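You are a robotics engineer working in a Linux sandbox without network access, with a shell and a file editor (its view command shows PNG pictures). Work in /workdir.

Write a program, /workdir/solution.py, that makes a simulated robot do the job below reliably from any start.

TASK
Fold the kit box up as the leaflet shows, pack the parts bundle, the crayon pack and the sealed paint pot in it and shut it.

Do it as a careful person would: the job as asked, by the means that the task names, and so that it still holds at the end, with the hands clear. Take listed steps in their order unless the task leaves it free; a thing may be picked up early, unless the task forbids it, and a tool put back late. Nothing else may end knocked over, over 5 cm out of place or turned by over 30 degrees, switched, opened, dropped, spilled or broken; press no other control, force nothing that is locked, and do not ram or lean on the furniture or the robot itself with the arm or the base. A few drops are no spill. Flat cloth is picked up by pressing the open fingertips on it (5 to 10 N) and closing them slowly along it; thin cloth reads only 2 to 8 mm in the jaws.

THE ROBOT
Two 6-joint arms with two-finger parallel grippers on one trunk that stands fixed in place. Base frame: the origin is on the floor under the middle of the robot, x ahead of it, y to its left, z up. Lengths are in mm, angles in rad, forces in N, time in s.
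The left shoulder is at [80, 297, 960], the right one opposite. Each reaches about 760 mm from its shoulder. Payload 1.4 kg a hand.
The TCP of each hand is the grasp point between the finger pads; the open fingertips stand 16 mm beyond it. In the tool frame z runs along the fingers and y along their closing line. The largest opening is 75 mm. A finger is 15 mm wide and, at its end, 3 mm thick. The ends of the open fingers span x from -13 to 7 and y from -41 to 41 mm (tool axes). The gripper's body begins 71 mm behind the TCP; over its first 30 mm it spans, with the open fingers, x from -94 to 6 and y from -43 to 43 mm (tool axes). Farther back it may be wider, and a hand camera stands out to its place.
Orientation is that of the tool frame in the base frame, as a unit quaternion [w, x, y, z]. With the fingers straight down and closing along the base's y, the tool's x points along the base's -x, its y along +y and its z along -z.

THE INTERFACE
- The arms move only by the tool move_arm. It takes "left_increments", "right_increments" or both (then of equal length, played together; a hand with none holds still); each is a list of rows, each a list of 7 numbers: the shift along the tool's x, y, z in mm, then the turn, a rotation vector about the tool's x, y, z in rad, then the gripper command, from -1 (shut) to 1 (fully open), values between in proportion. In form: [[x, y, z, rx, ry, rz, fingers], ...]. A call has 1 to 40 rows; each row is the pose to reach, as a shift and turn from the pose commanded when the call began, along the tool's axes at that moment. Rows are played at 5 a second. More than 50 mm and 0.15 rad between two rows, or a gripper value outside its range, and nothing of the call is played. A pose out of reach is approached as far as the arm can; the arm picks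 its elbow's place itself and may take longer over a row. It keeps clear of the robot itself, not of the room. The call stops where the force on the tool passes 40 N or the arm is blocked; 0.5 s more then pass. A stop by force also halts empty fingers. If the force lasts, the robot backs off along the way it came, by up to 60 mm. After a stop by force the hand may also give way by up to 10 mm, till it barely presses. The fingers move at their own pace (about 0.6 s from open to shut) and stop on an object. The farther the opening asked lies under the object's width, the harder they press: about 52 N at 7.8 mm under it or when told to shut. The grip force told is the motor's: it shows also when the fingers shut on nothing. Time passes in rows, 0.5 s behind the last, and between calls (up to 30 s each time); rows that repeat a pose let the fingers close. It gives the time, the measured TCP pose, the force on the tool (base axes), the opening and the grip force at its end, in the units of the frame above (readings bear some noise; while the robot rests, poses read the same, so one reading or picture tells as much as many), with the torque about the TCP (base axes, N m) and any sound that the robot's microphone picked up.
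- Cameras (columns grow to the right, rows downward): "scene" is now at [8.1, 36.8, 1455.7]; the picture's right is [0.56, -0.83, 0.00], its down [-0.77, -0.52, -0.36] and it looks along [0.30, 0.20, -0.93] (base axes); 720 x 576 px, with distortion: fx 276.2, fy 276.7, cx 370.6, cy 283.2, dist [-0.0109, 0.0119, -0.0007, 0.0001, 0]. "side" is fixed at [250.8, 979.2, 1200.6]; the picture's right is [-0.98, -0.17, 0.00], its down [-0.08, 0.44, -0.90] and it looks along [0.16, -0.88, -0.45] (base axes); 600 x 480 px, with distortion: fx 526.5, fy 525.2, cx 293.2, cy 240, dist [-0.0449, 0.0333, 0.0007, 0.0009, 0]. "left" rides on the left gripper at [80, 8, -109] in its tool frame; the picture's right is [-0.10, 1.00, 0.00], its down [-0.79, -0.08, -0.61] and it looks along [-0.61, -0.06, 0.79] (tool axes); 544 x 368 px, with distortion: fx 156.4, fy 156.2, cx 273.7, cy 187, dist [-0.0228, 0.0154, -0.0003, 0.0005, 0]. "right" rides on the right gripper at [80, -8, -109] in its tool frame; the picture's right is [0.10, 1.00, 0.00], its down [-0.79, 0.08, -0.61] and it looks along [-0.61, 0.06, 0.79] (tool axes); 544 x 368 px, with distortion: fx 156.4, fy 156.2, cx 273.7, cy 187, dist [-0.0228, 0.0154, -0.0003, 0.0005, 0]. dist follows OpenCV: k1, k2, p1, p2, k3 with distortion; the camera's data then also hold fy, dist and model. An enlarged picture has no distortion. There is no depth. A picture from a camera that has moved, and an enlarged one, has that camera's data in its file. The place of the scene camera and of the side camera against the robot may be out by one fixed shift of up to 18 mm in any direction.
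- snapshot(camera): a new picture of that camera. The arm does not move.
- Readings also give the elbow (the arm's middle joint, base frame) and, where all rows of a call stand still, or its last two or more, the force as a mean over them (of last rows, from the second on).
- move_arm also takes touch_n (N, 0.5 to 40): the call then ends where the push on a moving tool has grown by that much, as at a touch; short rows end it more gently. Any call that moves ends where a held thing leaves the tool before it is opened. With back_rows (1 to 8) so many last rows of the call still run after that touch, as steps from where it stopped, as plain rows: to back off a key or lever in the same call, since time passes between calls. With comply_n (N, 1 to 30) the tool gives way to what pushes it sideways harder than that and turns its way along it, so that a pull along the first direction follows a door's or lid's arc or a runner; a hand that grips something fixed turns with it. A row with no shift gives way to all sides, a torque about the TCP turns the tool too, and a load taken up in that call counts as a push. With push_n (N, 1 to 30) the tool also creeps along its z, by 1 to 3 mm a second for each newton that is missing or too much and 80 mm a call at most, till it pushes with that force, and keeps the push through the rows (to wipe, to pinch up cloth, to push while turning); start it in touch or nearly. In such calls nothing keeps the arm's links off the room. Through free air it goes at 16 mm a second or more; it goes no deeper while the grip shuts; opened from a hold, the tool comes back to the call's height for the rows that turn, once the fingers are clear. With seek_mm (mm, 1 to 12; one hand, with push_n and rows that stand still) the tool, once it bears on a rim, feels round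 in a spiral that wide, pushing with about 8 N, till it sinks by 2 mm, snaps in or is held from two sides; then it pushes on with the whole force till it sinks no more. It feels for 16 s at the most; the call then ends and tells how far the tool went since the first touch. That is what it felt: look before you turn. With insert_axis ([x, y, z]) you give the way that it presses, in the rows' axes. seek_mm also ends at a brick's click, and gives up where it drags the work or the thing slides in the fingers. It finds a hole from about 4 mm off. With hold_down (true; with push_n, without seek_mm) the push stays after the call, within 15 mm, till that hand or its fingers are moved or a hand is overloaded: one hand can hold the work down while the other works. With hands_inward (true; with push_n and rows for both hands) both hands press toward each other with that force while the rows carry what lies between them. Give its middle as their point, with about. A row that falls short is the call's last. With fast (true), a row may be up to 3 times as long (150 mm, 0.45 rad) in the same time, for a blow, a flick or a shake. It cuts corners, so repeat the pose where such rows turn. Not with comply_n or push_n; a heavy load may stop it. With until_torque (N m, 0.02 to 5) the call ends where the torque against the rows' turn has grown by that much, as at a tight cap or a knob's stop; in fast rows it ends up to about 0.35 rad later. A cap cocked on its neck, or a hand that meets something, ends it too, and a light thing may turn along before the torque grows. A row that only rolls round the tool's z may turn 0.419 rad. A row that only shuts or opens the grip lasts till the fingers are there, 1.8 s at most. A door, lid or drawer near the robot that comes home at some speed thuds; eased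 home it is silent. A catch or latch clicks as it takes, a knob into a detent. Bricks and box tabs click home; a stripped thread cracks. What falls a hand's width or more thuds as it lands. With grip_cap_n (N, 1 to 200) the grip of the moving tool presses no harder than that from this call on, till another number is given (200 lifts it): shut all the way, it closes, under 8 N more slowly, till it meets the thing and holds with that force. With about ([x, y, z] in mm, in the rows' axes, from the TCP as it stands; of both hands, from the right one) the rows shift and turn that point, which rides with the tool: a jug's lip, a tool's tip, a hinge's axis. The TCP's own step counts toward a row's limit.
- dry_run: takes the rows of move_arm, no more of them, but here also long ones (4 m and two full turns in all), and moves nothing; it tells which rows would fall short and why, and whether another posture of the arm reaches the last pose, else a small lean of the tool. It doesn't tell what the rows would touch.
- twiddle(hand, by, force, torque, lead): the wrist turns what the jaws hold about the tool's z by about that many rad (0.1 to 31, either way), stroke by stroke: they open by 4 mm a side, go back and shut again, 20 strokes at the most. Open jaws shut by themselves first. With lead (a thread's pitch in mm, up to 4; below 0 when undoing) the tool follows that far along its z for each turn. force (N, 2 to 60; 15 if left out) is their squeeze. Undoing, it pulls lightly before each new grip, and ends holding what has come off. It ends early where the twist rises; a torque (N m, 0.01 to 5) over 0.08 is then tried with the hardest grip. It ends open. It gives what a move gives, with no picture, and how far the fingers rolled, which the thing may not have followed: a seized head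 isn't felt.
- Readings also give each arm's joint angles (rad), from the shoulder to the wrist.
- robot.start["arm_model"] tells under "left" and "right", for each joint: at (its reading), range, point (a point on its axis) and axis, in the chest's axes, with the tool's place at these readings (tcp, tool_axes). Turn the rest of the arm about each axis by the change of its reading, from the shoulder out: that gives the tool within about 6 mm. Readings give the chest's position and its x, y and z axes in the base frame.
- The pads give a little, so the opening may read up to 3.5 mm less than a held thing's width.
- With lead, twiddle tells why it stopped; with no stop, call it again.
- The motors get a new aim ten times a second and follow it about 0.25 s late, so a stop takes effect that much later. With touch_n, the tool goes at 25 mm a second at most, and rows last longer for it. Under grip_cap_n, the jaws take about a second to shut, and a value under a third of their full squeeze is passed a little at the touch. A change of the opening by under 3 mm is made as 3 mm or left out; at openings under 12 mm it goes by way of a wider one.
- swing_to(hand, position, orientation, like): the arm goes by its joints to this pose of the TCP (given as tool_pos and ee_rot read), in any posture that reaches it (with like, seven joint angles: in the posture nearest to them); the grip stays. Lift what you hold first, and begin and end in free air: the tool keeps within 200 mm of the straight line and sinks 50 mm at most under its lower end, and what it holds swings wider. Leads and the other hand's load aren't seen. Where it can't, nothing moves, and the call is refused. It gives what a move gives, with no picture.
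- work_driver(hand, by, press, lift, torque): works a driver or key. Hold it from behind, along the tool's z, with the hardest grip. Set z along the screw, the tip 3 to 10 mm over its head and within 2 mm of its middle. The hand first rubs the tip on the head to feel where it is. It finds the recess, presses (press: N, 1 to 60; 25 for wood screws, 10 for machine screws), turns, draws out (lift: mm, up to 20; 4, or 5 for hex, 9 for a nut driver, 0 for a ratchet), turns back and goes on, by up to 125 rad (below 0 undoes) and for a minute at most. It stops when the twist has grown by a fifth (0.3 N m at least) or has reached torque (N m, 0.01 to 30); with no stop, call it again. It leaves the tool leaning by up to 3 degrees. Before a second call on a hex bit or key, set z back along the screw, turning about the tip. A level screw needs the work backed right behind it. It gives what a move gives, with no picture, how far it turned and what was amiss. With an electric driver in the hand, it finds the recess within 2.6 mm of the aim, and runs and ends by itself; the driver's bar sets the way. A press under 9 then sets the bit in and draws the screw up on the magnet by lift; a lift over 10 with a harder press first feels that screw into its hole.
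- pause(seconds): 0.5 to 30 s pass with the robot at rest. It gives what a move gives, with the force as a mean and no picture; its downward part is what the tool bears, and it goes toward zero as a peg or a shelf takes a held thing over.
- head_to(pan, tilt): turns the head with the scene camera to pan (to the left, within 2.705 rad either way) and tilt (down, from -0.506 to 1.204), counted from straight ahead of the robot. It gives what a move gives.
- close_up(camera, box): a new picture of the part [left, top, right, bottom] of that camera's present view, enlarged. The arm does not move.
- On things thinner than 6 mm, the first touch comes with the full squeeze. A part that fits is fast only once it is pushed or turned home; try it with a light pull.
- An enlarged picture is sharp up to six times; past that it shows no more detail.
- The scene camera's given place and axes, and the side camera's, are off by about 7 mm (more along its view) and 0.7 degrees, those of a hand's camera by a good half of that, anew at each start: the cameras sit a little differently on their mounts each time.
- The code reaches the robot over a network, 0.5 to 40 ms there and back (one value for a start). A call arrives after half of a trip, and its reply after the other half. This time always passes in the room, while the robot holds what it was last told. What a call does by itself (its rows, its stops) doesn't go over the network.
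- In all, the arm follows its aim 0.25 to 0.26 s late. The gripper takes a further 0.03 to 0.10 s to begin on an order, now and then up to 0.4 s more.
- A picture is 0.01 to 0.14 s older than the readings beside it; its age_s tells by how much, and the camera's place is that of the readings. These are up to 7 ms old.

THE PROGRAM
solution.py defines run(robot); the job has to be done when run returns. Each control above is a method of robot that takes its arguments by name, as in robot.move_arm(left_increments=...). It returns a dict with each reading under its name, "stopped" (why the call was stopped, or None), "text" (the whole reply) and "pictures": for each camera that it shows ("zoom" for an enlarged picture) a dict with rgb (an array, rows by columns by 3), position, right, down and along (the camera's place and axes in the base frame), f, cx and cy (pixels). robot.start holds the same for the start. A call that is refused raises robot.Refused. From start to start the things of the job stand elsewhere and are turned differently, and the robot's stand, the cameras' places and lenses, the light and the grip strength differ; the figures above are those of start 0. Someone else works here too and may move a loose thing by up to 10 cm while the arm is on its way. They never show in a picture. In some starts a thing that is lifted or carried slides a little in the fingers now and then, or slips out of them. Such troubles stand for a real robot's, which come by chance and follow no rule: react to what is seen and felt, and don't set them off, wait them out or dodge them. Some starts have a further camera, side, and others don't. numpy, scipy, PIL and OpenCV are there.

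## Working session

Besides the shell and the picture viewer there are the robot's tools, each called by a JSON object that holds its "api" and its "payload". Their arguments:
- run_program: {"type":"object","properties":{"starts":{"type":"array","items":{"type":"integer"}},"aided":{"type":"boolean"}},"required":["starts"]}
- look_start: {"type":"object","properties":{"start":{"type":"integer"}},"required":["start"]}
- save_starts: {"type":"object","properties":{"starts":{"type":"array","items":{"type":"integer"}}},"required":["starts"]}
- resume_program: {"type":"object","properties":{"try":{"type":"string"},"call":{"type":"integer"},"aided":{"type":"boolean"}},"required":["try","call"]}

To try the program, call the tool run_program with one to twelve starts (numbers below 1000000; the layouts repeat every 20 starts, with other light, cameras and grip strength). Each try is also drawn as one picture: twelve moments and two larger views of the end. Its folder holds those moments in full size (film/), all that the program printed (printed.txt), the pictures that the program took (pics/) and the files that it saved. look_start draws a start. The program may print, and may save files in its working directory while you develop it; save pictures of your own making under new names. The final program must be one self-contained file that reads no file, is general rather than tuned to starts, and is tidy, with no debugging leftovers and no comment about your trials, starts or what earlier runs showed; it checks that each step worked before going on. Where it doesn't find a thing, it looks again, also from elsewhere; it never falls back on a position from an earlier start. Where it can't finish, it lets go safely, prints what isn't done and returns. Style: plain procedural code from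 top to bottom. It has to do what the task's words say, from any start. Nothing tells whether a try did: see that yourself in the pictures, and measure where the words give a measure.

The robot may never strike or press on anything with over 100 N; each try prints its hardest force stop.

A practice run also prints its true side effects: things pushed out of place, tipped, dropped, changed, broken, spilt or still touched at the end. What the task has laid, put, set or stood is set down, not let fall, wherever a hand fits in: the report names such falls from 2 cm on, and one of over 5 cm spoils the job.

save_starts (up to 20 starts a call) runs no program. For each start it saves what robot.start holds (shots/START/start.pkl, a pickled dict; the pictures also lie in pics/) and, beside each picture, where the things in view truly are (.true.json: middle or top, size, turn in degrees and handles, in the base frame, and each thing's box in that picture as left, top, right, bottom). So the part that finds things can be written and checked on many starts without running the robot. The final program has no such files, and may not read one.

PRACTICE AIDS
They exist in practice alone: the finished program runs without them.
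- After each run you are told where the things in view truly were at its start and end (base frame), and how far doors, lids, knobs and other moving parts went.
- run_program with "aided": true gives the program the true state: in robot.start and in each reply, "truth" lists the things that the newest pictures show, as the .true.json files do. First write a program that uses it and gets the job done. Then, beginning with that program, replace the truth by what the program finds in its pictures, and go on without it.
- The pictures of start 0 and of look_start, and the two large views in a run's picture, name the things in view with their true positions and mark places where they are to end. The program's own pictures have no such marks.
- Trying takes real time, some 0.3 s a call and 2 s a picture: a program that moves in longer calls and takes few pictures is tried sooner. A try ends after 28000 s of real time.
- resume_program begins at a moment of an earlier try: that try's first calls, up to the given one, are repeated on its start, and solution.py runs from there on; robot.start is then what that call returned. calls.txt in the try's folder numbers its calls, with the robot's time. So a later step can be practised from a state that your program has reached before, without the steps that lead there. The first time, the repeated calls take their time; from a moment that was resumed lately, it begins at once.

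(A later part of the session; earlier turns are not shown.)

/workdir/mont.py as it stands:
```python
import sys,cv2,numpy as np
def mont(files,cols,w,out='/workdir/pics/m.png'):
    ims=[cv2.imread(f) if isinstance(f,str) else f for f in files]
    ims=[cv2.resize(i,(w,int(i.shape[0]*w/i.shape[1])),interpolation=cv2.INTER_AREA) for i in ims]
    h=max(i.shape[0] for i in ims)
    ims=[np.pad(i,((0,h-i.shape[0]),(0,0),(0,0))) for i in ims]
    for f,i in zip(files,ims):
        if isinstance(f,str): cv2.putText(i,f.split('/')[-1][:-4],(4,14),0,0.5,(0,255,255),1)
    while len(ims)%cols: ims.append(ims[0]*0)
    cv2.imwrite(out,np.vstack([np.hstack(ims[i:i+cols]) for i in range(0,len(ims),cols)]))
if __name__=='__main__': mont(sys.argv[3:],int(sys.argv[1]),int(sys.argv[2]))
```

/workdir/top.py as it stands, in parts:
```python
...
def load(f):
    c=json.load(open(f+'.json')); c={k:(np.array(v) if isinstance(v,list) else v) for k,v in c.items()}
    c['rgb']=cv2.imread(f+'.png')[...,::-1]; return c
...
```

```bash
cd /workdir; ls; wc -l core.py see.py dev.py job.py
```

```text
__pycache__
an1.py
an2.py
an3.py
an4.py
an4_19.pkl
an5.py
an6.py
cal18.pkl
core.py
dev.py
exp.py
geo.py
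job.py
lib.py
mont.py
outl.py
pics
runs
see.py
shots
solution.py
start0
tabulate.py
top.py
truepose.npy
vis.py
  232 core.py
  250 see.py
   53 dev.py
   62 job.py
  597 total
```

```bash
cd /workdir; cat core.py
```

```text
import numpy as np
import cv2
from scipy.ndimage import map_coordinates
from scipy.optimize import least_squares
from scipy.spatial.transform import Rotation

HANDS = ("left", "right")
X, Y, Z = np.eye(3)

# The arm: lengths in mm, joint limits, and how its soft joints behave.
SIGN = {"left": -1, "right": 1}
BASE = {"left": np.array([60.0, 300, 960]), "right": np.array([60.0, -300, 960])}
LOW = np.array([-2.583, -1.536, 0.035, -1.536, 0.035, -2.059])
HIGH = np.array([3.019, 2.059, 3.054, 1.536, 3.107, 2.059])
UPPER, FORE, BEND, WRIST, TCP_X, TCP_Z = 264.0, 252.25, 0.2402, 74.0, 44.1, 166.4
STIFF = np.array([80.0, 80, 80, 10, 10, 10])
DRAG = np.radians([0.28, 0.9, 0.58, 0.6, 0.46, 0.4])
TIP = np.array([0.0, 0, 16])

S = {}


class Stuck(Exception):
    """A step could not be done."""


def unit(v):
    return np.asarray(v, float) / np.linalg.norm(v)


def rot(v):
    return Rotation.from_rotvec(v).as_matrix()


def rotvec(R):
    return Rotation.from_matrix(R).as_rotvec()


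def heading(deg):
    return np.array([np.cos(np.radians(deg)), np.sin(np.radians(deg)), 0])


def axes(camera, lean=0.0, toward=0.0):
    """Tool axes: fingers down, camera on the side `camera`, the hand leaning toward `toward` (degrees)."""
    x = heading(camera)
    return rot(np.radians(lean) * heading(toward + 90)) @ np.column_stack([x, np.cross(-Z, x), -Z])


def chain(hand, q):
    """TCP, tool axes, and a point and the axis of each joint."""
    s = SIGN[hand]
    out = heading(np.degrees(s * q[0]))
    side = np.cross(Z, out)
    pitch = q[1] + q[2] + q[3]
    upper, fore, wrist, x0 = (np.sin(a) * out + np.cos(a) * Z
                              for a in (q[1], q[1] + q[2] - BEND, pitch, pitch + np.pi / 2))
    points = BASE[hand] + np.cumsum([0 * Z, 20 * out, UPPER * upper, FORE * fore, WRIST * wrist, 0 * Z], axis=0)
    z = np.sin(q[4]) * wrist + s * np.cos(q[4]) * side
    x = np.cos(q[5]) * x0 + s * np.sin(q[5]) * np.cross(z, x0)
    R = np.column_stack([x, np.cross(z, x), z])
    return points[4] + TCP_X * x + TCP_Z * z, R, points, np.array([s * Z, side, side, side, s * x0, s * z])


def solve(hand, p, R):
    """Joint angles for a pose, and the room left to the nearest limit (below 0: out of reach)."""
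    s = SIGN[hand]
    x, z = R[:, 0], R[:, 2]
    w = p - TCP_X * x - TCP_Z * z - BASE[hand]
    swing = np.arctan2(w[1], w[0])
    out = heading(np.degrees(swing))
    pitch = np.arctan2(z @ out, z[2]) % (2 * np.pi)
    yaw = np.arcsin(np.clip(z[1] * out[0] - z[0] * out[1], -1, 1))
    x0 = np.cos(pitch) * out - np.sin(pitch) * Z
    roll = np.arctan2(x @ np.cross(z, x0), x @ x0)
    a, b = w @ out - 20 - WRIST * np.sin(pitch), w[2] - WRIST * np.cos(pitch)
    span = np.hypot(a, b)
    elbow = np.arccos(np.clip((span ** 2 - UPPER ** 2 - FORE ** 2) / (2 * UPPER * FORE), -1, 0.98))
    shoulder = np.arctan2(a, b) - np.arctan2(FORE * np.sin(elbow), UPPER + FORE * np.cos(elbow))
    q = np.array([s * swing, shoulder, elbow + BEND, pitch - shoulder - elbow - BEND, np.pi / 2 - s * yaw, s * roll])
    motor = q - S["offset"][hand]
    return q, min((motor - LOW).min(), (HIGH - motor).min(), (UPPER + FORE - 8 - span) / 100)


def read_joints(hand):
    return np.delete(S["reply"][hand + "_joint angles"], 2)


def true_joints(hand):
    return read_joints(hand) + S["offset"][hand]


def to_base(p, R):
    RB, tB = S["box"]
    return tB + RB @ p, RB @ R


def to_box(p, R):
    RB, tB = S["box"]
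    return RB.T @ (p - tB), RB.T @ R


def where(hand, point=TIP):
    """Where a point of the tool is, in the box's frame."""
    p, R = to_box(*chain(hand, true_joints(hand))[:2])
    return p + R @ point - S["nudge"][hand]


def anchor(hand):
    """Give the arm an absolute aim at the place where it is, so that later steps are known exactly."""
    q = np.clip(read_joints(hand), LOW + 0.02, HIGH - 0.02)
    p, R = chain(hand, q)[:2]
    S["reply"] = S["robot"].swing_to(hand=hand, position=p.tolist(),
                                     orientation=np.roll(Rotation.from_matrix(R).as_quat(), 1).tolist())
    S["aim"][hand] = q
    S["goal"][hand] = q + S["offset"][hand]
    S["load"][hand] = np.zeros(6)
    S["lead"][hand] = np.zeros(6)


def send(aims, **options):
    """Play lists of (motor angles, opening), one list for each hand that moves."""
    count = max(len(rows) for rows in aims.values())
    for first in range(0, count, 40):
        call = {}
        for hand, rows in aims.items():
            rows = (rows + rows[-1:] * count)[first:min(first + 40, count)]
            p0, R0 = chain(hand, S["aim"][hand])[:2]
            call[hand + "_increments"] = []
            for q, opening in rows:
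                p, R = chain(hand, q)[:2]
                call[hand + "_increments"].append([*(R0.T @ (p - p0)).tolist(), *rotvec(R0.T @ R).tolist(),
                                                   float(np.clip(opening / 37.5 - 1, -1, 1))])
            S["aim"][hand], S["opening"][hand] = rows[-1]
        reply = S["reply"] = S["robot"].move_arm(**call, **options)
        short = [hand for hand in aims if hand + " hand out of reach" in reply["text"]]
        if reply["stopped"] or short:
            print("   !", reply["stopped"], [l for l in reply["text"].split("\n") if "out of reach" in l])
            for hand in (aims if reply["stopped"] else short):
                anchor(hand)
            return False
    return True


def motor_rows(hand, goals):
    """Motor aims for (true angles, torques, opening): each joint is led by its drag and by its load."""
    rows = []
    last = S["aim"][hand]
    for q, load, opening in goals:
        S["lead"][hand] = np.clip(S["lead"][hand] + 6 * (q - S["goal"][hand]), -DRAG, DRAG)
        S["goal"][hand], S["load"][hand] = q, load
        aim = np.clip(q - S["offset"][hand] + S["lead"][hand] + load / STIFF, LOW + 0.01, HIGH - 0.01)
        aim[2] = max(aim[2], BEND + 0.15)
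        (p0, R0), (p1, R1) = chain(hand, last)[:2], chain(hand, aim)[:2]
        parts = int(max(np.linalg.norm(p1 - p0) / 42, np.linalg.norm(rotvec(R0.T @ R1)) / 0.135)) + 1
        rows += [(last + (aim - last) * k / parts, opening) for k in range(1, parts + 1)]
        last = aim
    return rows


def pose_joints(hand, p, R, point=TIP):
    return solve(hand, *to_base(np.asarray(p, float) + S["nudge"][hand] - R @ point, R))


def step(p, R=None, opening=None, point=TIP, push=(0, 0, 0), pace=25.0, wait=0):
    """One leg of a path: that point of the tool goes straight to p (box frame), pushing with `push` N."""
    return dict(p=np.asarray(p, float), R=R, opening=opening, point=np.asarray(point, float),
                push=np.asarray(push, float), pace=pace, wait=wait)


def path_goals(hand, legs):
    goals = []
    q, load0, opening0 = S["goal"][hand], S["load"][hand], S["opening"][hand]
    for leg in legs:
        p0, R0 = to_box(*chain(hand, q)[:2])
        p0 = p0 + R0 @ leg["point"] - S["nudge"][hand]
        R1 = R0 if leg["R"] is None else leg["R"]
        opening = opening0 if leg["opening"] is None else leg["opening"]
        q1, room = pose_joints(hand, leg["p"], R1, leg["point"])
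        if room < -0.03:
            raise Stuck(f"the {hand} hand can't reach {leg['p'].round()} {q1.round(2)}")
        tcp, R, points, spins = chain(hand, q1)
        load = np.cross(spins, tcp + R @ leg["point"] - points) @ (S["box"][0] @ leg["push"]) / 1000
        turn = rotvec(R0.T @ R1)
        span = max(np.linalg.norm(leg["p"] - p0), 200 * np.linalg.norm(turn), 100 * np.abs((load - load0) / STIFF).max())
        count = max(1, int(np.ceil(span / leg["pace"])))
        for k in range(1, count + 1):
            s = k / count
            q = pose_joints(hand, p0 + (leg["p"] - p0) * s, R0 @ rot(turn * s), leg["point"])[0]
            goals.append((q, load0 + (load - load0) * s, opening))
        goals += goals[-1:] * leg["wait"]
        load0, opening0 = load, opening
    return goals


def follow(hand, *legs, **options):
    return send({hand: motor_rows(hand, path_goals(hand, legs))}, **options)


def move(hand, p, R=None, opening=None, point=TIP, push=(0, 0, 0), pace=25.0, wait=0, **options):
    return follow(hand, step(p, R, opening, point, push, pace, wait), **options)


def swing(hand, q, opening=None):
    """Go to these true joint angles, joint by joint."""
    q0 = S["goal"][hand]
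    opening = S["opening"][hand] if opening is None else opening
    count = int(np.abs((q - q0) * [1.6, 1.4, 1.2, 1, 1, 1]).max() / 0.12) + 1
    return send({hand: motor_rows(hand, [(q0 + (q - q0) * k / count, np.zeros(6), opening)
                                         for k in range(1, count + 1)])})


def settle(hand, within=0.8):
    """In free air: lead each joint on until the tool is where it was sent."""
    for _ in range(3):
        miss = S["goal"][hand] - true_joints(hand)
        (p0, R0), (p1, R1) = chain(hand, S["goal"][hand])[:2], chain(hand, true_joints(hand))[:2]
        if np.linalg.norm(p1 - p0) < within and np.linalg.norm(rotvec(R0.T @ R1)) < within / 120:
            break
        lag = S["aim"][hand] - read_joints(hand)
        lead = np.where(miss * lag > 0, np.maximum(np.abs(lag), 0.8 * DRAG), 0.9 * DRAG) * np.sign(miss)
        lead = np.where(np.abs(miss) < 0.0013, 0.5 * lag, lead)
        S["lead"][hand] = np.clip(lead, -1.6 * DRAG, 1.6 * DRAG)
        aim = np.clip(S["goal"][hand] - S["offset"][hand] + S["lead"][hand], LOW + 0.01, HIGH - 0.01)
        send({hand: [(aim, S["opening"][hand])] * 2})


def wake(robot):
    S.update(robot=robot, reply=robot.start, aim={}, goal={}, load={}, lead={}, eye={},
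             offset={hand: np.zeros(6) for hand in HANDS}, nudge={hand: np.zeros(3) for hand in HANDS},
             opening={hand: 75.0 for hand in HANDS}, box=(np.eye(3), np.zeros(3)))
    for hand in HANDS:
        anchor(hand)
```

```bash
cd /workdir; cat see.py; cat dev.py; cat job.py; cat solution.py
```

```text
from core import *

# The kit box in its own frame (u across, v toward the lid), measured flat: each panel's parent, a point
# of its hinge, the heading in which it lies from that hinge, and its outline.
CARD = 2.7


def mirrored(outline):
    return [(-u, v) for u, v in outline[::-1]]


def both(outline):
    return outline + mirrored(outline)


PANELS = {
    "base": (None, (0, 0), 0, both([(94.3, -81.5), (94.3, 81.5)])),
    "front wall": ("base", (0, -81.5), -90, both([(95.4, -118.7), (95.4, -87), (94.3, -81.5)])),
    "wall top": ("front wall", (0, -118.7), -90, both([(91, -125.4), (91.4, -118.7)])),
    "inner wall": ("wall top", (0, -125.4), -90,
                   both([(34.3, -160), (36, -162.8), (67.9, -162.8), (69.3, -160), (88.5, -160), (91, -125.4)])),
    "back wall": ("base", (0, 81.5), 90, both([(94.3, 81.5), (94.3, 118.5)])),
    "lid": ("back wall", (0, 118.5), 90, both([(90.3, 118.5), (90.3, 271.8)])),
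    "flap": ("lid", (0, 271.8), 90, both([(84.8, 271.8), (73.4, 301.4)])),
}
for name, parent, (u, v), lies, outline in (
        ("side", "base", (94, 0), 0, [(94, -79), (131.2, -79), (131.2, 79), (94, 79)]),
        ("front ear", "side", (113, -78.1), -90, [(97.4, -78.1), (97.4, -125.2), (119, -125.2), (129.4, -105.4), (129.4, -78.1)]),
        ("back ear", "side", (113, 78.1), 90, [(129.4, 78.1), (129.4, 103.1), (119, 123), (97.7, 123), (97.7, 78.1)]),
        ("wing", "lid", (89.4, 195), 0,
         [(89.4, 125.3), (99, 128.9), (109.5, 140.3), (118.9, 157.5), (118.9, 254.5), (89.4, 266.1)])):
    PANELS["right " + name] = (parent.replace("side", "right side"), (u, v), lies, outline)
    PANELS["left " + name] = (parent.replace("side", "left side"), (-u, v), 180 - lies, mirrored(outline))


def panel_pose(name, angles):
    """Rotation and shift that take a panel from the flat blank to where these hinge angles (degrees) put it."""
    parent, (u, v), lies, _ = PANELS[name]
    if parent is None:
        return np.eye(3), np.zeros(3)
    R0, t0 = panel_pose(parent, angles)
    R, hinge = rot(np.radians(angles.get(name, 0)) * heading(lies - 90)), np.array([u, v, CARD / 2])
    return R0 @ R, t0 + R0 @ (hinge - R @ hinge)


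def project(cam, points):
    d = np.asarray(points, float) - cam["position"]
    depth = np.maximum(d @ cam["along"], 1.0)
    x, y = d @ cam["right"] / depth, d @ cam["down"] / depth
    k1, k2, p1, p2, k3 = cam.get("dist", np.zeros(5))
    r2 = np.minimum(x * x + y * y, 6.0)
    k = 1 + r2 * (k1 + r2 * (k2 + r2 * k3))
    x, y = x * k + 2 * p1 * x * y + p2 * (r2 + 2 * x * x), y * k + 2 * p2 * x * y + p1 * (r2 + 2 * y * y)
    return np.stack([cam["cx"] + cam["f"] * x, cam["cy"] + cam.get("fy", cam["f"]) * y], axis=-1)


def carried(cam, R, t):
    """The camera's data after the rigid motion x -> R x + t."""
    return dict(cam, position=R @ cam["position"] + t, **{k: R @ cam[k] for k in ("right", "down", "along")})


def hand_picture(hand, box=None):
    """A picture of the hand's camera, with the camera's data in the tool's frame."""
    robot = S["robot"]
    cam = robot.close_up(camera=hand, box=box)["pictures"]["zoom"] if box else robot.snapshot(camera=hand)["pictures"][hand]
    p, R = chain(hand, read_joints(hand))[:2]
    cam = carried(cam, R.T, -R.T @ p)
    return dict(cam, position=S["eye"].get(hand, cam["position"]))


def in_box_frame(hand, cam):
    p, R = to_box(*chain(hand, true_joints(hand))[:2])
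    return carried(cam, R, p)


def find_eye(hand):
    """Place the hand's camera against the fingers, from the open fingertips seen over the card."""
    cam = hand_picture(hand, [194, 122, 354, 230])
    half = S["reply"][hand + "_width"] / 2 + 0.85
    tips, seen = np.array([[5, -half, 16], [5, half, 16]]), []
    along, across = np.meshgrid(np.arange(-18, 16, 0.125), np.arange(-16, 16, 0.125), indexing="ij")
    for tip in tips:
        at = project(cam, tip)
        up = unit(at - project(cam, tip + [0, np.sign(tip[1]) * 1.5, -15])) * cam["f"] / 145
        side = np.array([-up[1], up[0]])
        grid = at + along[..., None] * up + across[..., None] * side
        patch = map_coordinates(cam["rgb"][..., 0].astype(np.float32), [grid[..., 1], grid[..., 0]], order=1)
        patch = cv2.GaussianBlur(patch, (0, 0), 1.5)
        dark = (patch < np.percentile(patch, [3, 70]).mean()).astype(np.uint8)
        count, labels = cv2.connectedComponents(cv2.morphologyEx(dark, cv2.MORPH_OPEN, np.ones((9, 9))))
        finger = labels == 1 + np.argmax(np.bincount(labels[:16].ravel(), minlength=count + 1)[1:])
        top = np.nonzero(finger.any(axis=1))[0].max(initial=12)
        middle = np.nonzero(finger[top - 10:top - 4])[1].mean()
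        seen.append(at + along[top, 0] * up + (middle * 0.125 - 16) * side)
    fit = least_squares(lambda d: (project(cam, tips - d) - seen).ravel(), np.zeros(3))
    if np.abs(fit.fun).max() * 145 / cam["f"] < 1.2 and np.abs(fit.x).max() < 16:
        S["eye"][hand] = cam["position"] + fit.x
    return fit.x


def silhouette(cam, angles):
    """Points on the box's outline as this camera sees it: their panels, flat places and edge directions."""
    mask = np.zeros(cam["rgb"].shape[:2], np.uint8)
    names, places, ways = [], [], []
    for name, (_, _, _, outline) in PANELS.items():
        R, t = panel_pose(name, angles)
        face = CARD if (R.T @ (cam["position"] - t))[2] > 0 else 0.0
        corners = np.array([(u, v, face) for u, v in outline])
        ring = []
        for a, b in zip(corners, np.roll(corners, -1, axis=0)):
            length = np.linalg.norm(b - a)
            ring += list(np.linspace(a, b, int(length / 20) + 2))
            for s in np.linspace(3, length - 3, int(length / 6)) if length > 12 else []:
                names.append(name), places.append(a + (b - a) * s / length), ways.append((b - a) / length)
        cv2.fillPoly(mask, [np.clip(project(cam, np.array(ring) @ R.T + t), -4000, 4000).round().astype(np.int32)], 1)
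    names, places, ways = np.array(names), np.array(places), np.array(ways)
    points = folded(names, places, angles)
    at = project(cam, points)
    way = project(cam, folded(names, places + ways, angles)) - at
    normal = way[:, ::-1] * [1, -1] / np.maximum(np.linalg.norm(way, axis=1, keepdims=True), 1e-6)
    reach = 2 + 3 * cam["f"] / np.linalg.norm(points - cam["position"], axis=1, keepdims=True)
    ahead, behind = (map_coordinates(mask, (at + s * reach * normal).T[::-1], order=0, cval=1) for s in (1, -1))
    keep = (ahead != behind) & ((points - cam["position"]) @ cam["along"] > 30)
    return names[keep], places[keep], (ways * np.where(ahead, -1, 1)[:, None])[keep]


def folded(names, places, angles):
    points = np.empty_like(places)
    for name in set(names):
        R, t = panel_pose(name, angles)
        points[names == name] = places[names == name] @ R.T + t
    return points


def fit_box(cam, angles, free=(), tilt=0.004, reaches=(24, 12, 6, 3, 2)):
    """Fit the box's outline to the edges of the card in a picture.

    Gives the box's turn and shift, its hinge angles, and how many outline points lie on an edge."""
    picture = cv2.GaussianBlur(cam["rgb"].astype(np.float32), (0, 0), 0.7)
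    brown = picture[..., 0] - picture[..., 2]
    x = np.zeros(6 + len(free))
    spread = np.array([40, 40, 150 * tilt, tilt, tilt, 0.2] + [0.3] * len(free))

    def state(x):
        R = rot(x[3:6])
        return carried(cam, R.T, -R.T @ x[:3]), {**angles, **{n: angles.get(n, 0) + np.degrees(a) for n, a in zip(free, x[6:])}}

    def pixels(x, places):
        view, now = state(x)
        return project(view, folded(names, places, now))

    for reach in reaches:
        view, now = state(x)
        names, places, ways = silhouette(view, now)
        if len(names) < 8:
            return rot(x[3:6]), x[:3], now, 0
        at = pixels(x, places)
        way = pixels(x, places + ways) - at
        normal = way[:, ::-1] * [1, -1] / np.linalg.norm(way, axis=1, keepdims=True)
        scale = cam["f"] / ((folded(names, places, now) - view["position"]) @ view["along"])
        half = max(3, int(reach * np.median(scale)))
        steps = np.arange(-half - 2, half + 2.1, 0.5)
        profile = map_coordinates(brown, (at[:, None] + normal[:, None] * steps[:, None]).T[::-1], order=1, cval=np.nan).T
        drop, steps = np.nan_to_num(profile[:, :-4] - profile[:, 4:]), steps[2:-2]
        best = np.clip(np.argmax(drop * (1 - 0.3 * np.abs(steps) / half), axis=1), 1, len(steps) - 2)
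        before, peak, after = (drop[np.arange(len(best)), best + k] for k in (-1, 0, 1))
        fine = np.clip(0.25 * (before - after) / np.minimum(before - 2 * peak + after, -1e-6), -0.5, 0.5)
        edge = at + normal * (steps[best] + fine)[:, None]
        for _ in range(4):
            at = pixels(x, places)
            miss = ((edge - at) * normal).sum(axis=1)
            slope = np.array([((pixels(x + d, places) - at) * normal).sum(axis=1) * 1e4 for d in np.eye(len(x)) * 1e-4]).T
            weight = (peak > 22) / (1 + (miss / (scale * max(0.6, reach / 3))) ** 2) ** 2 / max(1.0, reach / 3) ** 2
            stiff = np.diag(spread ** -2.0)
            x = x + np.linalg.solve(slope.T @ (slope * weight[:, None]) + stiff, slope.T @ (weight * miss) - stiff @ x)
    good = (peak > 22) & (np.abs(miss) < np.maximum(scale, 0.8))
    S["seen"] = {name: int(good[names == name].sum()) for name in PANELS}
    return rot(x[3:6]), x[:3], state(x)[1], int(good.sum())


def shift_box(R, t):
    RB, tB = S["box"]
    S["box"] = (RB @ rot(Z * rotvec(R)[2]), tB + RB @ (t * [1, 1, 0]))


def look(hand, free=()):
    """Bring the box's place, and these hinge angles, up to date from the hand's camera."""
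    cam = S["cam"] = in_box_frame(hand, hand_picture(hand))
    R, t, angles, count = fit_box(cam, S["angle"], free)
    S["fit"] = (R, t, angles)
    if count >= 25:
        shift_box(R, t)
        S["angle"] = angles
    return count


def fit_arms(looks, box):
    """The joints' offsets and the box's place that explain where the cameras saw the tools."""
    def misses(x):
        RB, rows = rot(Z * x[3]) @ box[0], []
        for hand, q, p, R in looks:
            p1, R1 = chain(hand, q + x[4:].reshape(2, 6)[HANDS.index(hand)])[:2]
            rows += [p1 - box[1] - x[:3] - RB @ p, 150 * rotvec(R1 @ (RB @ R).T)]
        return np.concatenate(rows + [x[:4] / [10, 10, 3, 0.03], x[4:] / np.tile([0.025, 0.03, 0.03, 0.04, 0.04, 0.06], 2)])

    fit = least_squares(misses, np.zeros(16), loss="soft_l1", f_scale=2.0)
    S["box"] = (rot(Z * fit.x[3]) @ box[0], box[1] + fit.x[:3])
    for hand, offset in zip(HANDS, fit.x[4:].reshape(2, 6)):
        S["goal"][hand] = S["goal"][hand] + offset - S["offset"][hand]
        S["offset"][hand] = offset
    return fit.fun[:-16].reshape(-1, 6)


def toward_shoulder(hand, p):
    """Heading (degrees) and distance from a point of the box's frame to the arm's base."""
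    d = to_box(BASE[hand], np.eye(3))[0] - p
    return np.degrees(np.arctan2(d[1], d[0])), np.hypot(d[0], d[1])


def park(hand):
    swing(hand, np.array([-0.8 if hand == "left" else -0.5, 0, 1.7, 1.3, 1.57, 0]))


def calibrate():
    """Both hands look at the flat blank from several postures."""
    box, looks = S["box"], []
    views = {"right": (((0, 0, 45), 0, 0, 0), ((-40, 40, 50), -50, 10, 60), ((0, -40, 45), 50, 10, -60)),
             "left": (((0, 0, 45), 0, 0, 0), ((-50, -20, 45), 60, 22, 150), ((40, -30, 45), -60, 22, -90),
                      ((0, 30, 50), -10, 25, 0))}
    park("left")
    for hand in ("right", "left"):
        for k, (p, turn, lean, way) in enumerate(views[hand]):
            back, far = toward_shoulder(hand, p)
            R = rot(np.radians(lean) * heading(back + way + 90)) @ axes(back + turn, np.clip((far - 420) / 4, 0, 45), back)
            if k == 0:
                swing(hand, pose_joints(hand, np.add(p, [0, 0, 60]), R)[0], 75)
            move(hand, p, R, 75, wait=1)
            if hand not in S["eye"]:
                print("eye", hand, find_eye(hand))
            cam = hand_picture(hand)
            Rb, tb, _, count = fit_box(in_box_frame(hand, cam), {}, tilt=0.05, reaches=(32, 20, 12, 6, 3, 2))
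            if count >= 50:
                tcp, tool = to_box(*chain(hand, true_joints(hand))[:2])
                looks.append((hand, read_joints(hand), Rb.T @ (tcp - tb), Rb.T @ tool))
                misses = fit_arms(looks, box)
            print("  look", hand, count, tb, np.degrees(rotvec(Rb)))
        move(hand, np.add(p, [0, 0, 50]), R)
        if hand == "right":
            park(hand)
    print("cal", misses.std().round(2), S["box"][1] - box[1], np.degrees(S["offset"]["left"]), np.degrees(S["offset"]["right"]))
import pickle,sys,glob
from see import *
T=CARD
np.set_printoptions(precision=1,suppress=True,linewidth=170)
def truth(r=None): return {t['name'].replace('kit box ',''):t for t in (r or S['reply']).get('truth',[])}
SH={'left side':'LS','right side':'RS','left front ear':'LFE','right front ear':'RFE','front wall':'FW','wall top':'WT','inner wall':'IW','left back ear':'LBE','right back ear':'RBE','back wall':'BW','lid':'LID','left lid wing':'LW','right lid wing':'RW','lid flap':'FL','flap':'FL','left wing':'LW','right wing':'RW'}
def angles():
    t=truth(); b=t.get('kit box')
    s=' '.join(f"{SH[k]}={t[k]['now']:.0f}" for k in SH if k in t and abs(t[k]['now'])>0.6)
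    if b:
        k=(b['centre'],b['yaw'],b['tilt'])
        if k!=S.get('lastb'): s+=" box %s %s t%s"%k
        S['lastb']=k
    return s
class Count:
    def __init__(s,robot,n=0): s.robot=robot; s.n=n; s.start=robot.start; s.Refused=robot.Refused
    def __getattr__(s,k):
        f=getattr(s.robot,k)
        def g(**kw):
            s.n+=1; return f(**kw)
        return g
def keep(name='state'):
    S['n']=S['robot'].n; print('KEEP',name,'call',S['n']); pickle.dump({k:v for k,v in S.items() if k not in('robot',)},open(name+'.pkl','wb'))
def restore(robot,f):
    a,b=f.split('/'); S.update(pickle.load(open(glob.glob(f'/workdir/runs/{a}_*/{b}.pkl')[0],'rb'))); S['robot']=Count(robot,S['n'])
def say(h,tag='',point=TIP):
    r=S['reply']; R=to_box(*chain(h,true_joints(h))[:2])[1]
    print(tag,h[0],where(h,point),'lean',np.degrees(np.arcsin(-R[:2,2])).round(0),'F',(S['box'][0].T@r[h+'_wrist_force']).round(0),'w%.1f g%.0f'%(r[h+'_width'],r[h+'_grip_force']),angles(),*[l for l in r['text'].split('\n') if 'sound' in l or 'hear' in l or 'click' in l])
def pic(p=(0,0,20),half=110,cam='side'):
    c=S['cams'][cam]; u,v=project(c,to_base(np.array(p,float),np.eye(3))[0]); H,W=c['rgb'].shape[:2]
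    hv=half*H/W; u=np.clip(u,half,W-half); v=np.clip(v,hv,H-hv)
    return S['robot'].close_up(camera=cam,box=[int(u-half),int(v-hv),int(u+half),int(v+hv)])['pictures']['zoom']
def rest(): S['reply']=S['robot'].pause(seconds=0.5)
def begin(robot):
    wake(Count(robot)); S['angle']={}; S['cams']=robot.start['pictures']
    b=truth(robot.start)['kit box']; S['box']=(rot([0,0,np.radians(b['yaw'])]),np.array([*b['centre'][:2],740.]))
def tbox(t=None):
    "true box pose, from the pivots and middles of the parts"
    t=t or truth(); b=t['kit box']; return rot([0,0,np.radians(b['yaw'])]),np.array([*b['centre'][:2],740.])
def retruth(old=None):
    R1,t1=tbox(); R0,t0=S.get('tb') or old
    RB,tB=S['box']; S['box']=(R1@R0.T@RB,tB+t1-t0); S['tb']=(R1,t1)

def overlay(name=None):
    cam=S['cam']; R,t,ang=S['fit']; view=carried(cam,R.T,-R.T@t); k=2
    im=cv2.resize(cam['rgb'][...,::-1].copy(),None,fx=k,fy=k)
    n,p,w=silhouette(view,ang)
    for q in project(view,folded(n,p,ang)): cv2.circle(im,tuple(((q+.5)*k*16-8).astype(int).tolist()),16,(0,255,0),-1,cv2.LINE_AA,4)
    S['ov']=S.get('ov',0)+1; cv2.imwrite(f"ov{S['ov']:02d}.png",im)
def tlook(h,free=(),ov=False):
    n=look(h,free); R,t,ang=S['fit']
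    print('  look',n,t,'%.1f'%np.degrees(rotvec(R)[2]),' '.join(f'{SH[k]}={ang[k]:.0f}' for k in free))
    if ov: overlay()
from dev import *


def inner_tip(side, width):
    return (0, side * (width / 2 + 1.6), 16)


def best_side(hand, poses):
    """Of the two ways round for the tool, the one that leaves the joints most room. poses(side): (p, R, point)."""
    return max((1, -1), key=lambda side: min(min(pose_joints(hand, *pose)[1] for pose in poses(side)), 0.5)
               - 0.02 * np.abs(pose_joints(hand, *poses(side)[0])[0] - S["goal"][hand]).max())


def travel(hand, p, R, opening, point=TIP, height=90):
    """Up, over at that height, and down to p."""
    here = where(hand)
    if here[2] < height - 10:
        move(hand, [here[0], here[1], height], pace=40)
    swing(hand, pose_joints(hand, [p[0], p[1], max(p[2], height)], R, point)[0], opening)
    move(hand, p, R, opening, point, pace=25)


def pin(hand, spot, R, opening, point, force=20):
    """Set one fingertip down on the card and press."""
    move(hand, spot + 5 * Z, R, opening, point, pace=12)
    settle(hand)
    follow(hand, step(spot - 2 * Z, R, opening, point, pace=3), step(spot, R, opening, point, (0, 0, -force), pace=4))


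def width(hand):
    return S["reply"][hand + "_width"]


def fold_up(hand, hinge, inward, length, last=21):
    hinge, n = np.array([*hinge, CARD]), heading(inward)
    side = best_side(hand, lambda side: [(hinge + a * n, axes(inward + 90 * side, lean, inward), inner_tip(side, 50))
                                         for a, lean in ((5, -3), (5, 35), (30, 40))])
    R = lambda lean: axes(inward + 90 * side, lean, inward)
    tip = lambda w=None: inner_tip(side, width(hand) if w is None else w)
    down = (0, 0, -29)
    spot, span = hinge + 5 * n, length + 5 - 3.2
    travel(hand, spot + 30 * Z, R(-3.3), span + 7, tip(span + 7))
    tlook(hand)
    pin(hand, spot, R(-3.3), span + 7, tip(span + 7), 29); say(hand, "pin", tip())
    move(hand, spot, None, span - 9, tip(span), down, wait=5, grip_cap_n=20); say(hand, "squeeze", tip())
    for lean in (24, 30, 36):
        move(hand, spot, R(lean), span - 9, tip(), down, pace=12); say(hand, str(lean), tip())
    follow(hand, step(spot, None, None, tip(), pace=10), step(spot + 14 * Z, None, None, tip(), pace=8)); say(hand, "up", tip())
    spot = hinge + 30 * n
    move(hand, spot + 20 * Z, R(10), 74, tip(74))
    pin(hand, spot, R(-2), 74, tip(74), 29); say(hand, "pin2", tip()); keep('pin2')
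    span = 30 + length * np.cos(0.17) - 2.5
    move(hand, spot, None, last, tip(span), down, wait=8, grip_cap_n=4); say(hand, "squeeze2", tip())
    inside = width(hand) + 1.5 - length * np.cos(0.17)
    for lean in (10, 20, 30, 40, 45):
        a = np.radians(lean)
        w = np.sqrt(max(length ** 2 - (6 + inside * np.sin(a)) ** 2, 0)) + inside * np.cos(a) - 1.5
        move(hand, spot, R(lean), last, tip(min(w, width(hand))), down, pace=6); say(hand, "%d %.0f" % (lean, w), tip())
    for w in (27, last):
        move(hand, spot, None, last, tip(min(w, width(hand))), down, wait=3); say(hand, "close", tip())
    follow(hand, step(spot, None, None, tip(), pace=8), step(spot + 8 * Z, None, None, tip(), pace=8), step(spot + 8 * Z, None, 66, tip(66), wait=1))
    move(hand, spot + 60 * Z, R(20), 66, tip(66)); say(hand, "off")
import sys; sys.path.insert(0,'/workdir')
from job import *
def run(robot):
    restore(robot,'026/pin2')
    hand='left'; side=1; inward=0; length=37.2; spot=np.array([-64,0,T]); down=(0,0,-26); last=21
    if chain(hand,S['goal'][hand])[1][:,1]@S['box'][0][:,0]<0: side=-1
    R = lambda lean,roll=0: axes(inward + 90 * side+roll, lean, inward+roll)
    tip = lambda w=None: inner_tip(side, width(hand) if w is None else w)
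    move(hand, spot, None, 33, tip(63), down, wait=6, grip_cap_n=14); say(hand, "squeeze2", tip())
    for roll in (12,-12,12,-12,0):
        move(hand, spot, R(0,roll), 33, tip(), down, pace=12); say(hand, "roll", tip())
        if width(hand)<36: break
    keep()
```

View /workdir/pics/leaf.png

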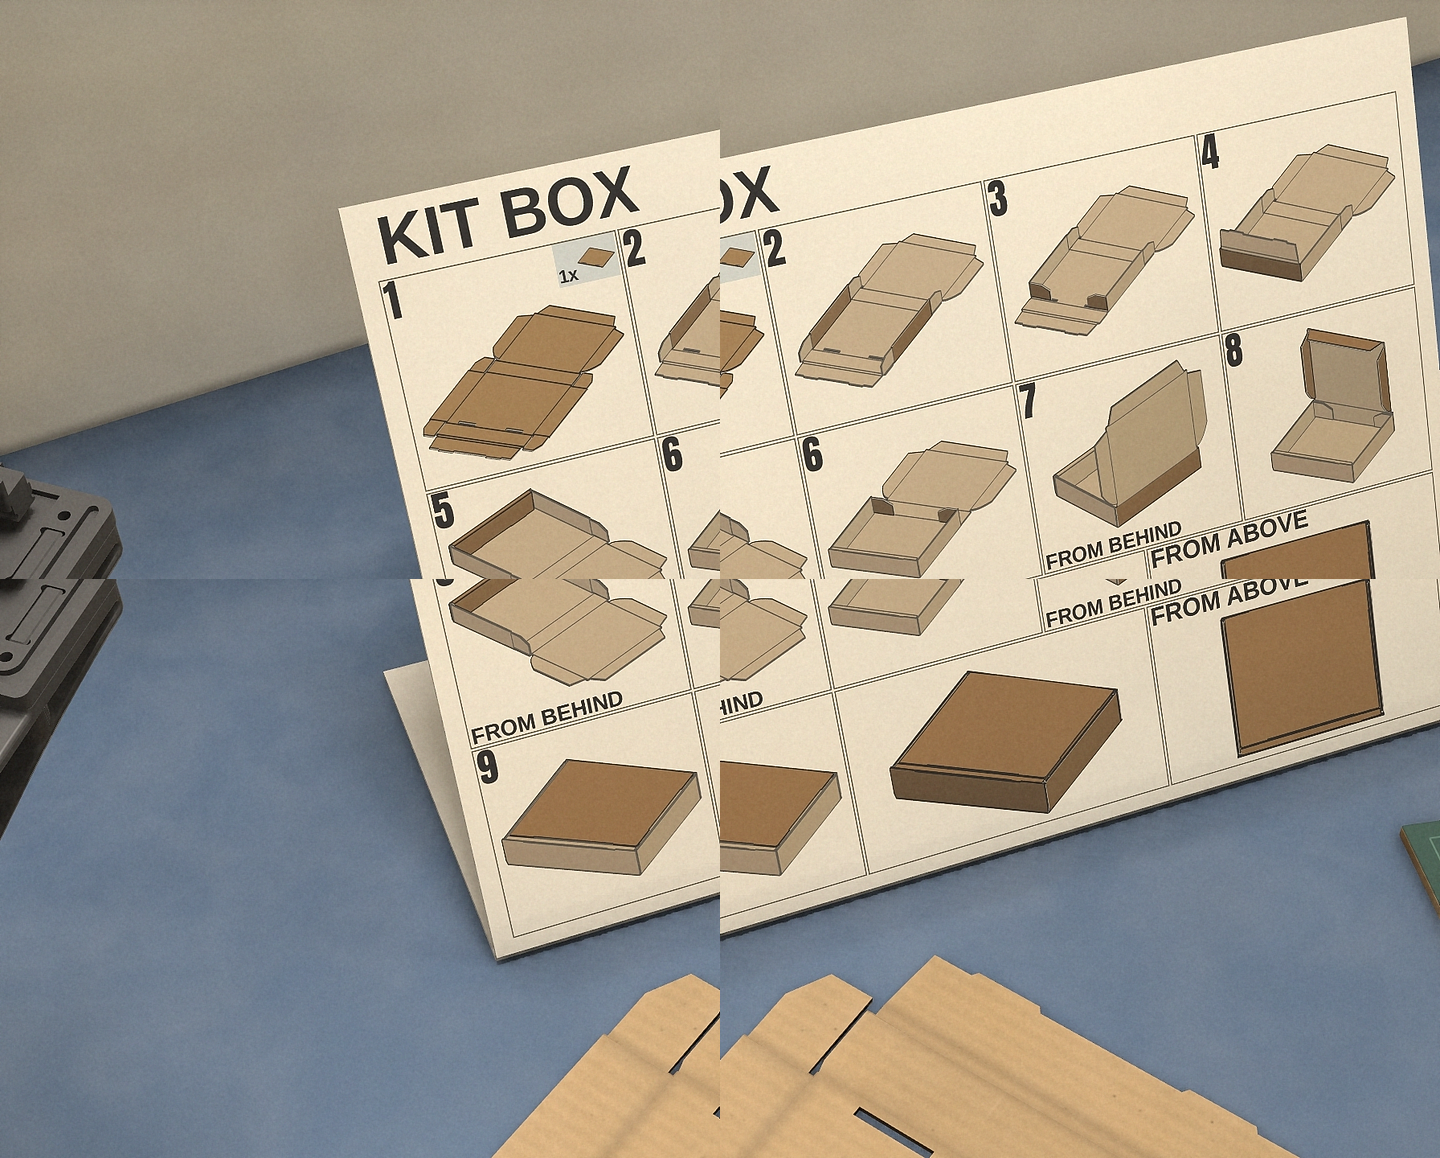

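```bash
cd /workdir; python3 mont.py 2 700 shots/18/pics/000_scene.png shots/18/pics/000_side.png shots/19/pics/000_scene.png shots/19/pics/000_side.png; ls shots/18/pics shots/19/pics; python3 -c "
import numpy as np
np.set_printoptions(precision=0,suppress=True)
print(np.load('truepose.npy'))"
```

```text
shots/18/pics:
000_left.json
000_left.png
000_left.true.json
000_right.json
000_right.png
000_right.true.json
000_scene.json
000_scene.png
000_scene.true.json
000_side.json
000_side.png
000_side.true.json

shots/19/pics:
000_left.json
000_left.png
000_left.true.json
000_right.json
000_right.png
000_right.true.json
000_scene.json
000_scene.png
000_scene.true.json
000_side.json
000_side.png
000_side.true.json
[[360. 256.   0.]
 [347. 184.   1.]
 [422. 123.   1.]
 [323. 158.   1.]
 [431. 137.   1.]
 [300. 151.   0.]
 [407. 192.   1.]
 [380.  55.   1.]
 [393. 165.   1.]
 [341. 171.   1.]
 [404. 273.   0.]
 [336. 211.   1.]
 [363. 231.   0.]
 [333. 202.   1.]
 [377. 249.   1.]
 [390. 110.   0.]
 [311.  93.   0.]
 [368.  93.   1.]
 [376. 122.   1.]
 [366.  97.   0.]]
```

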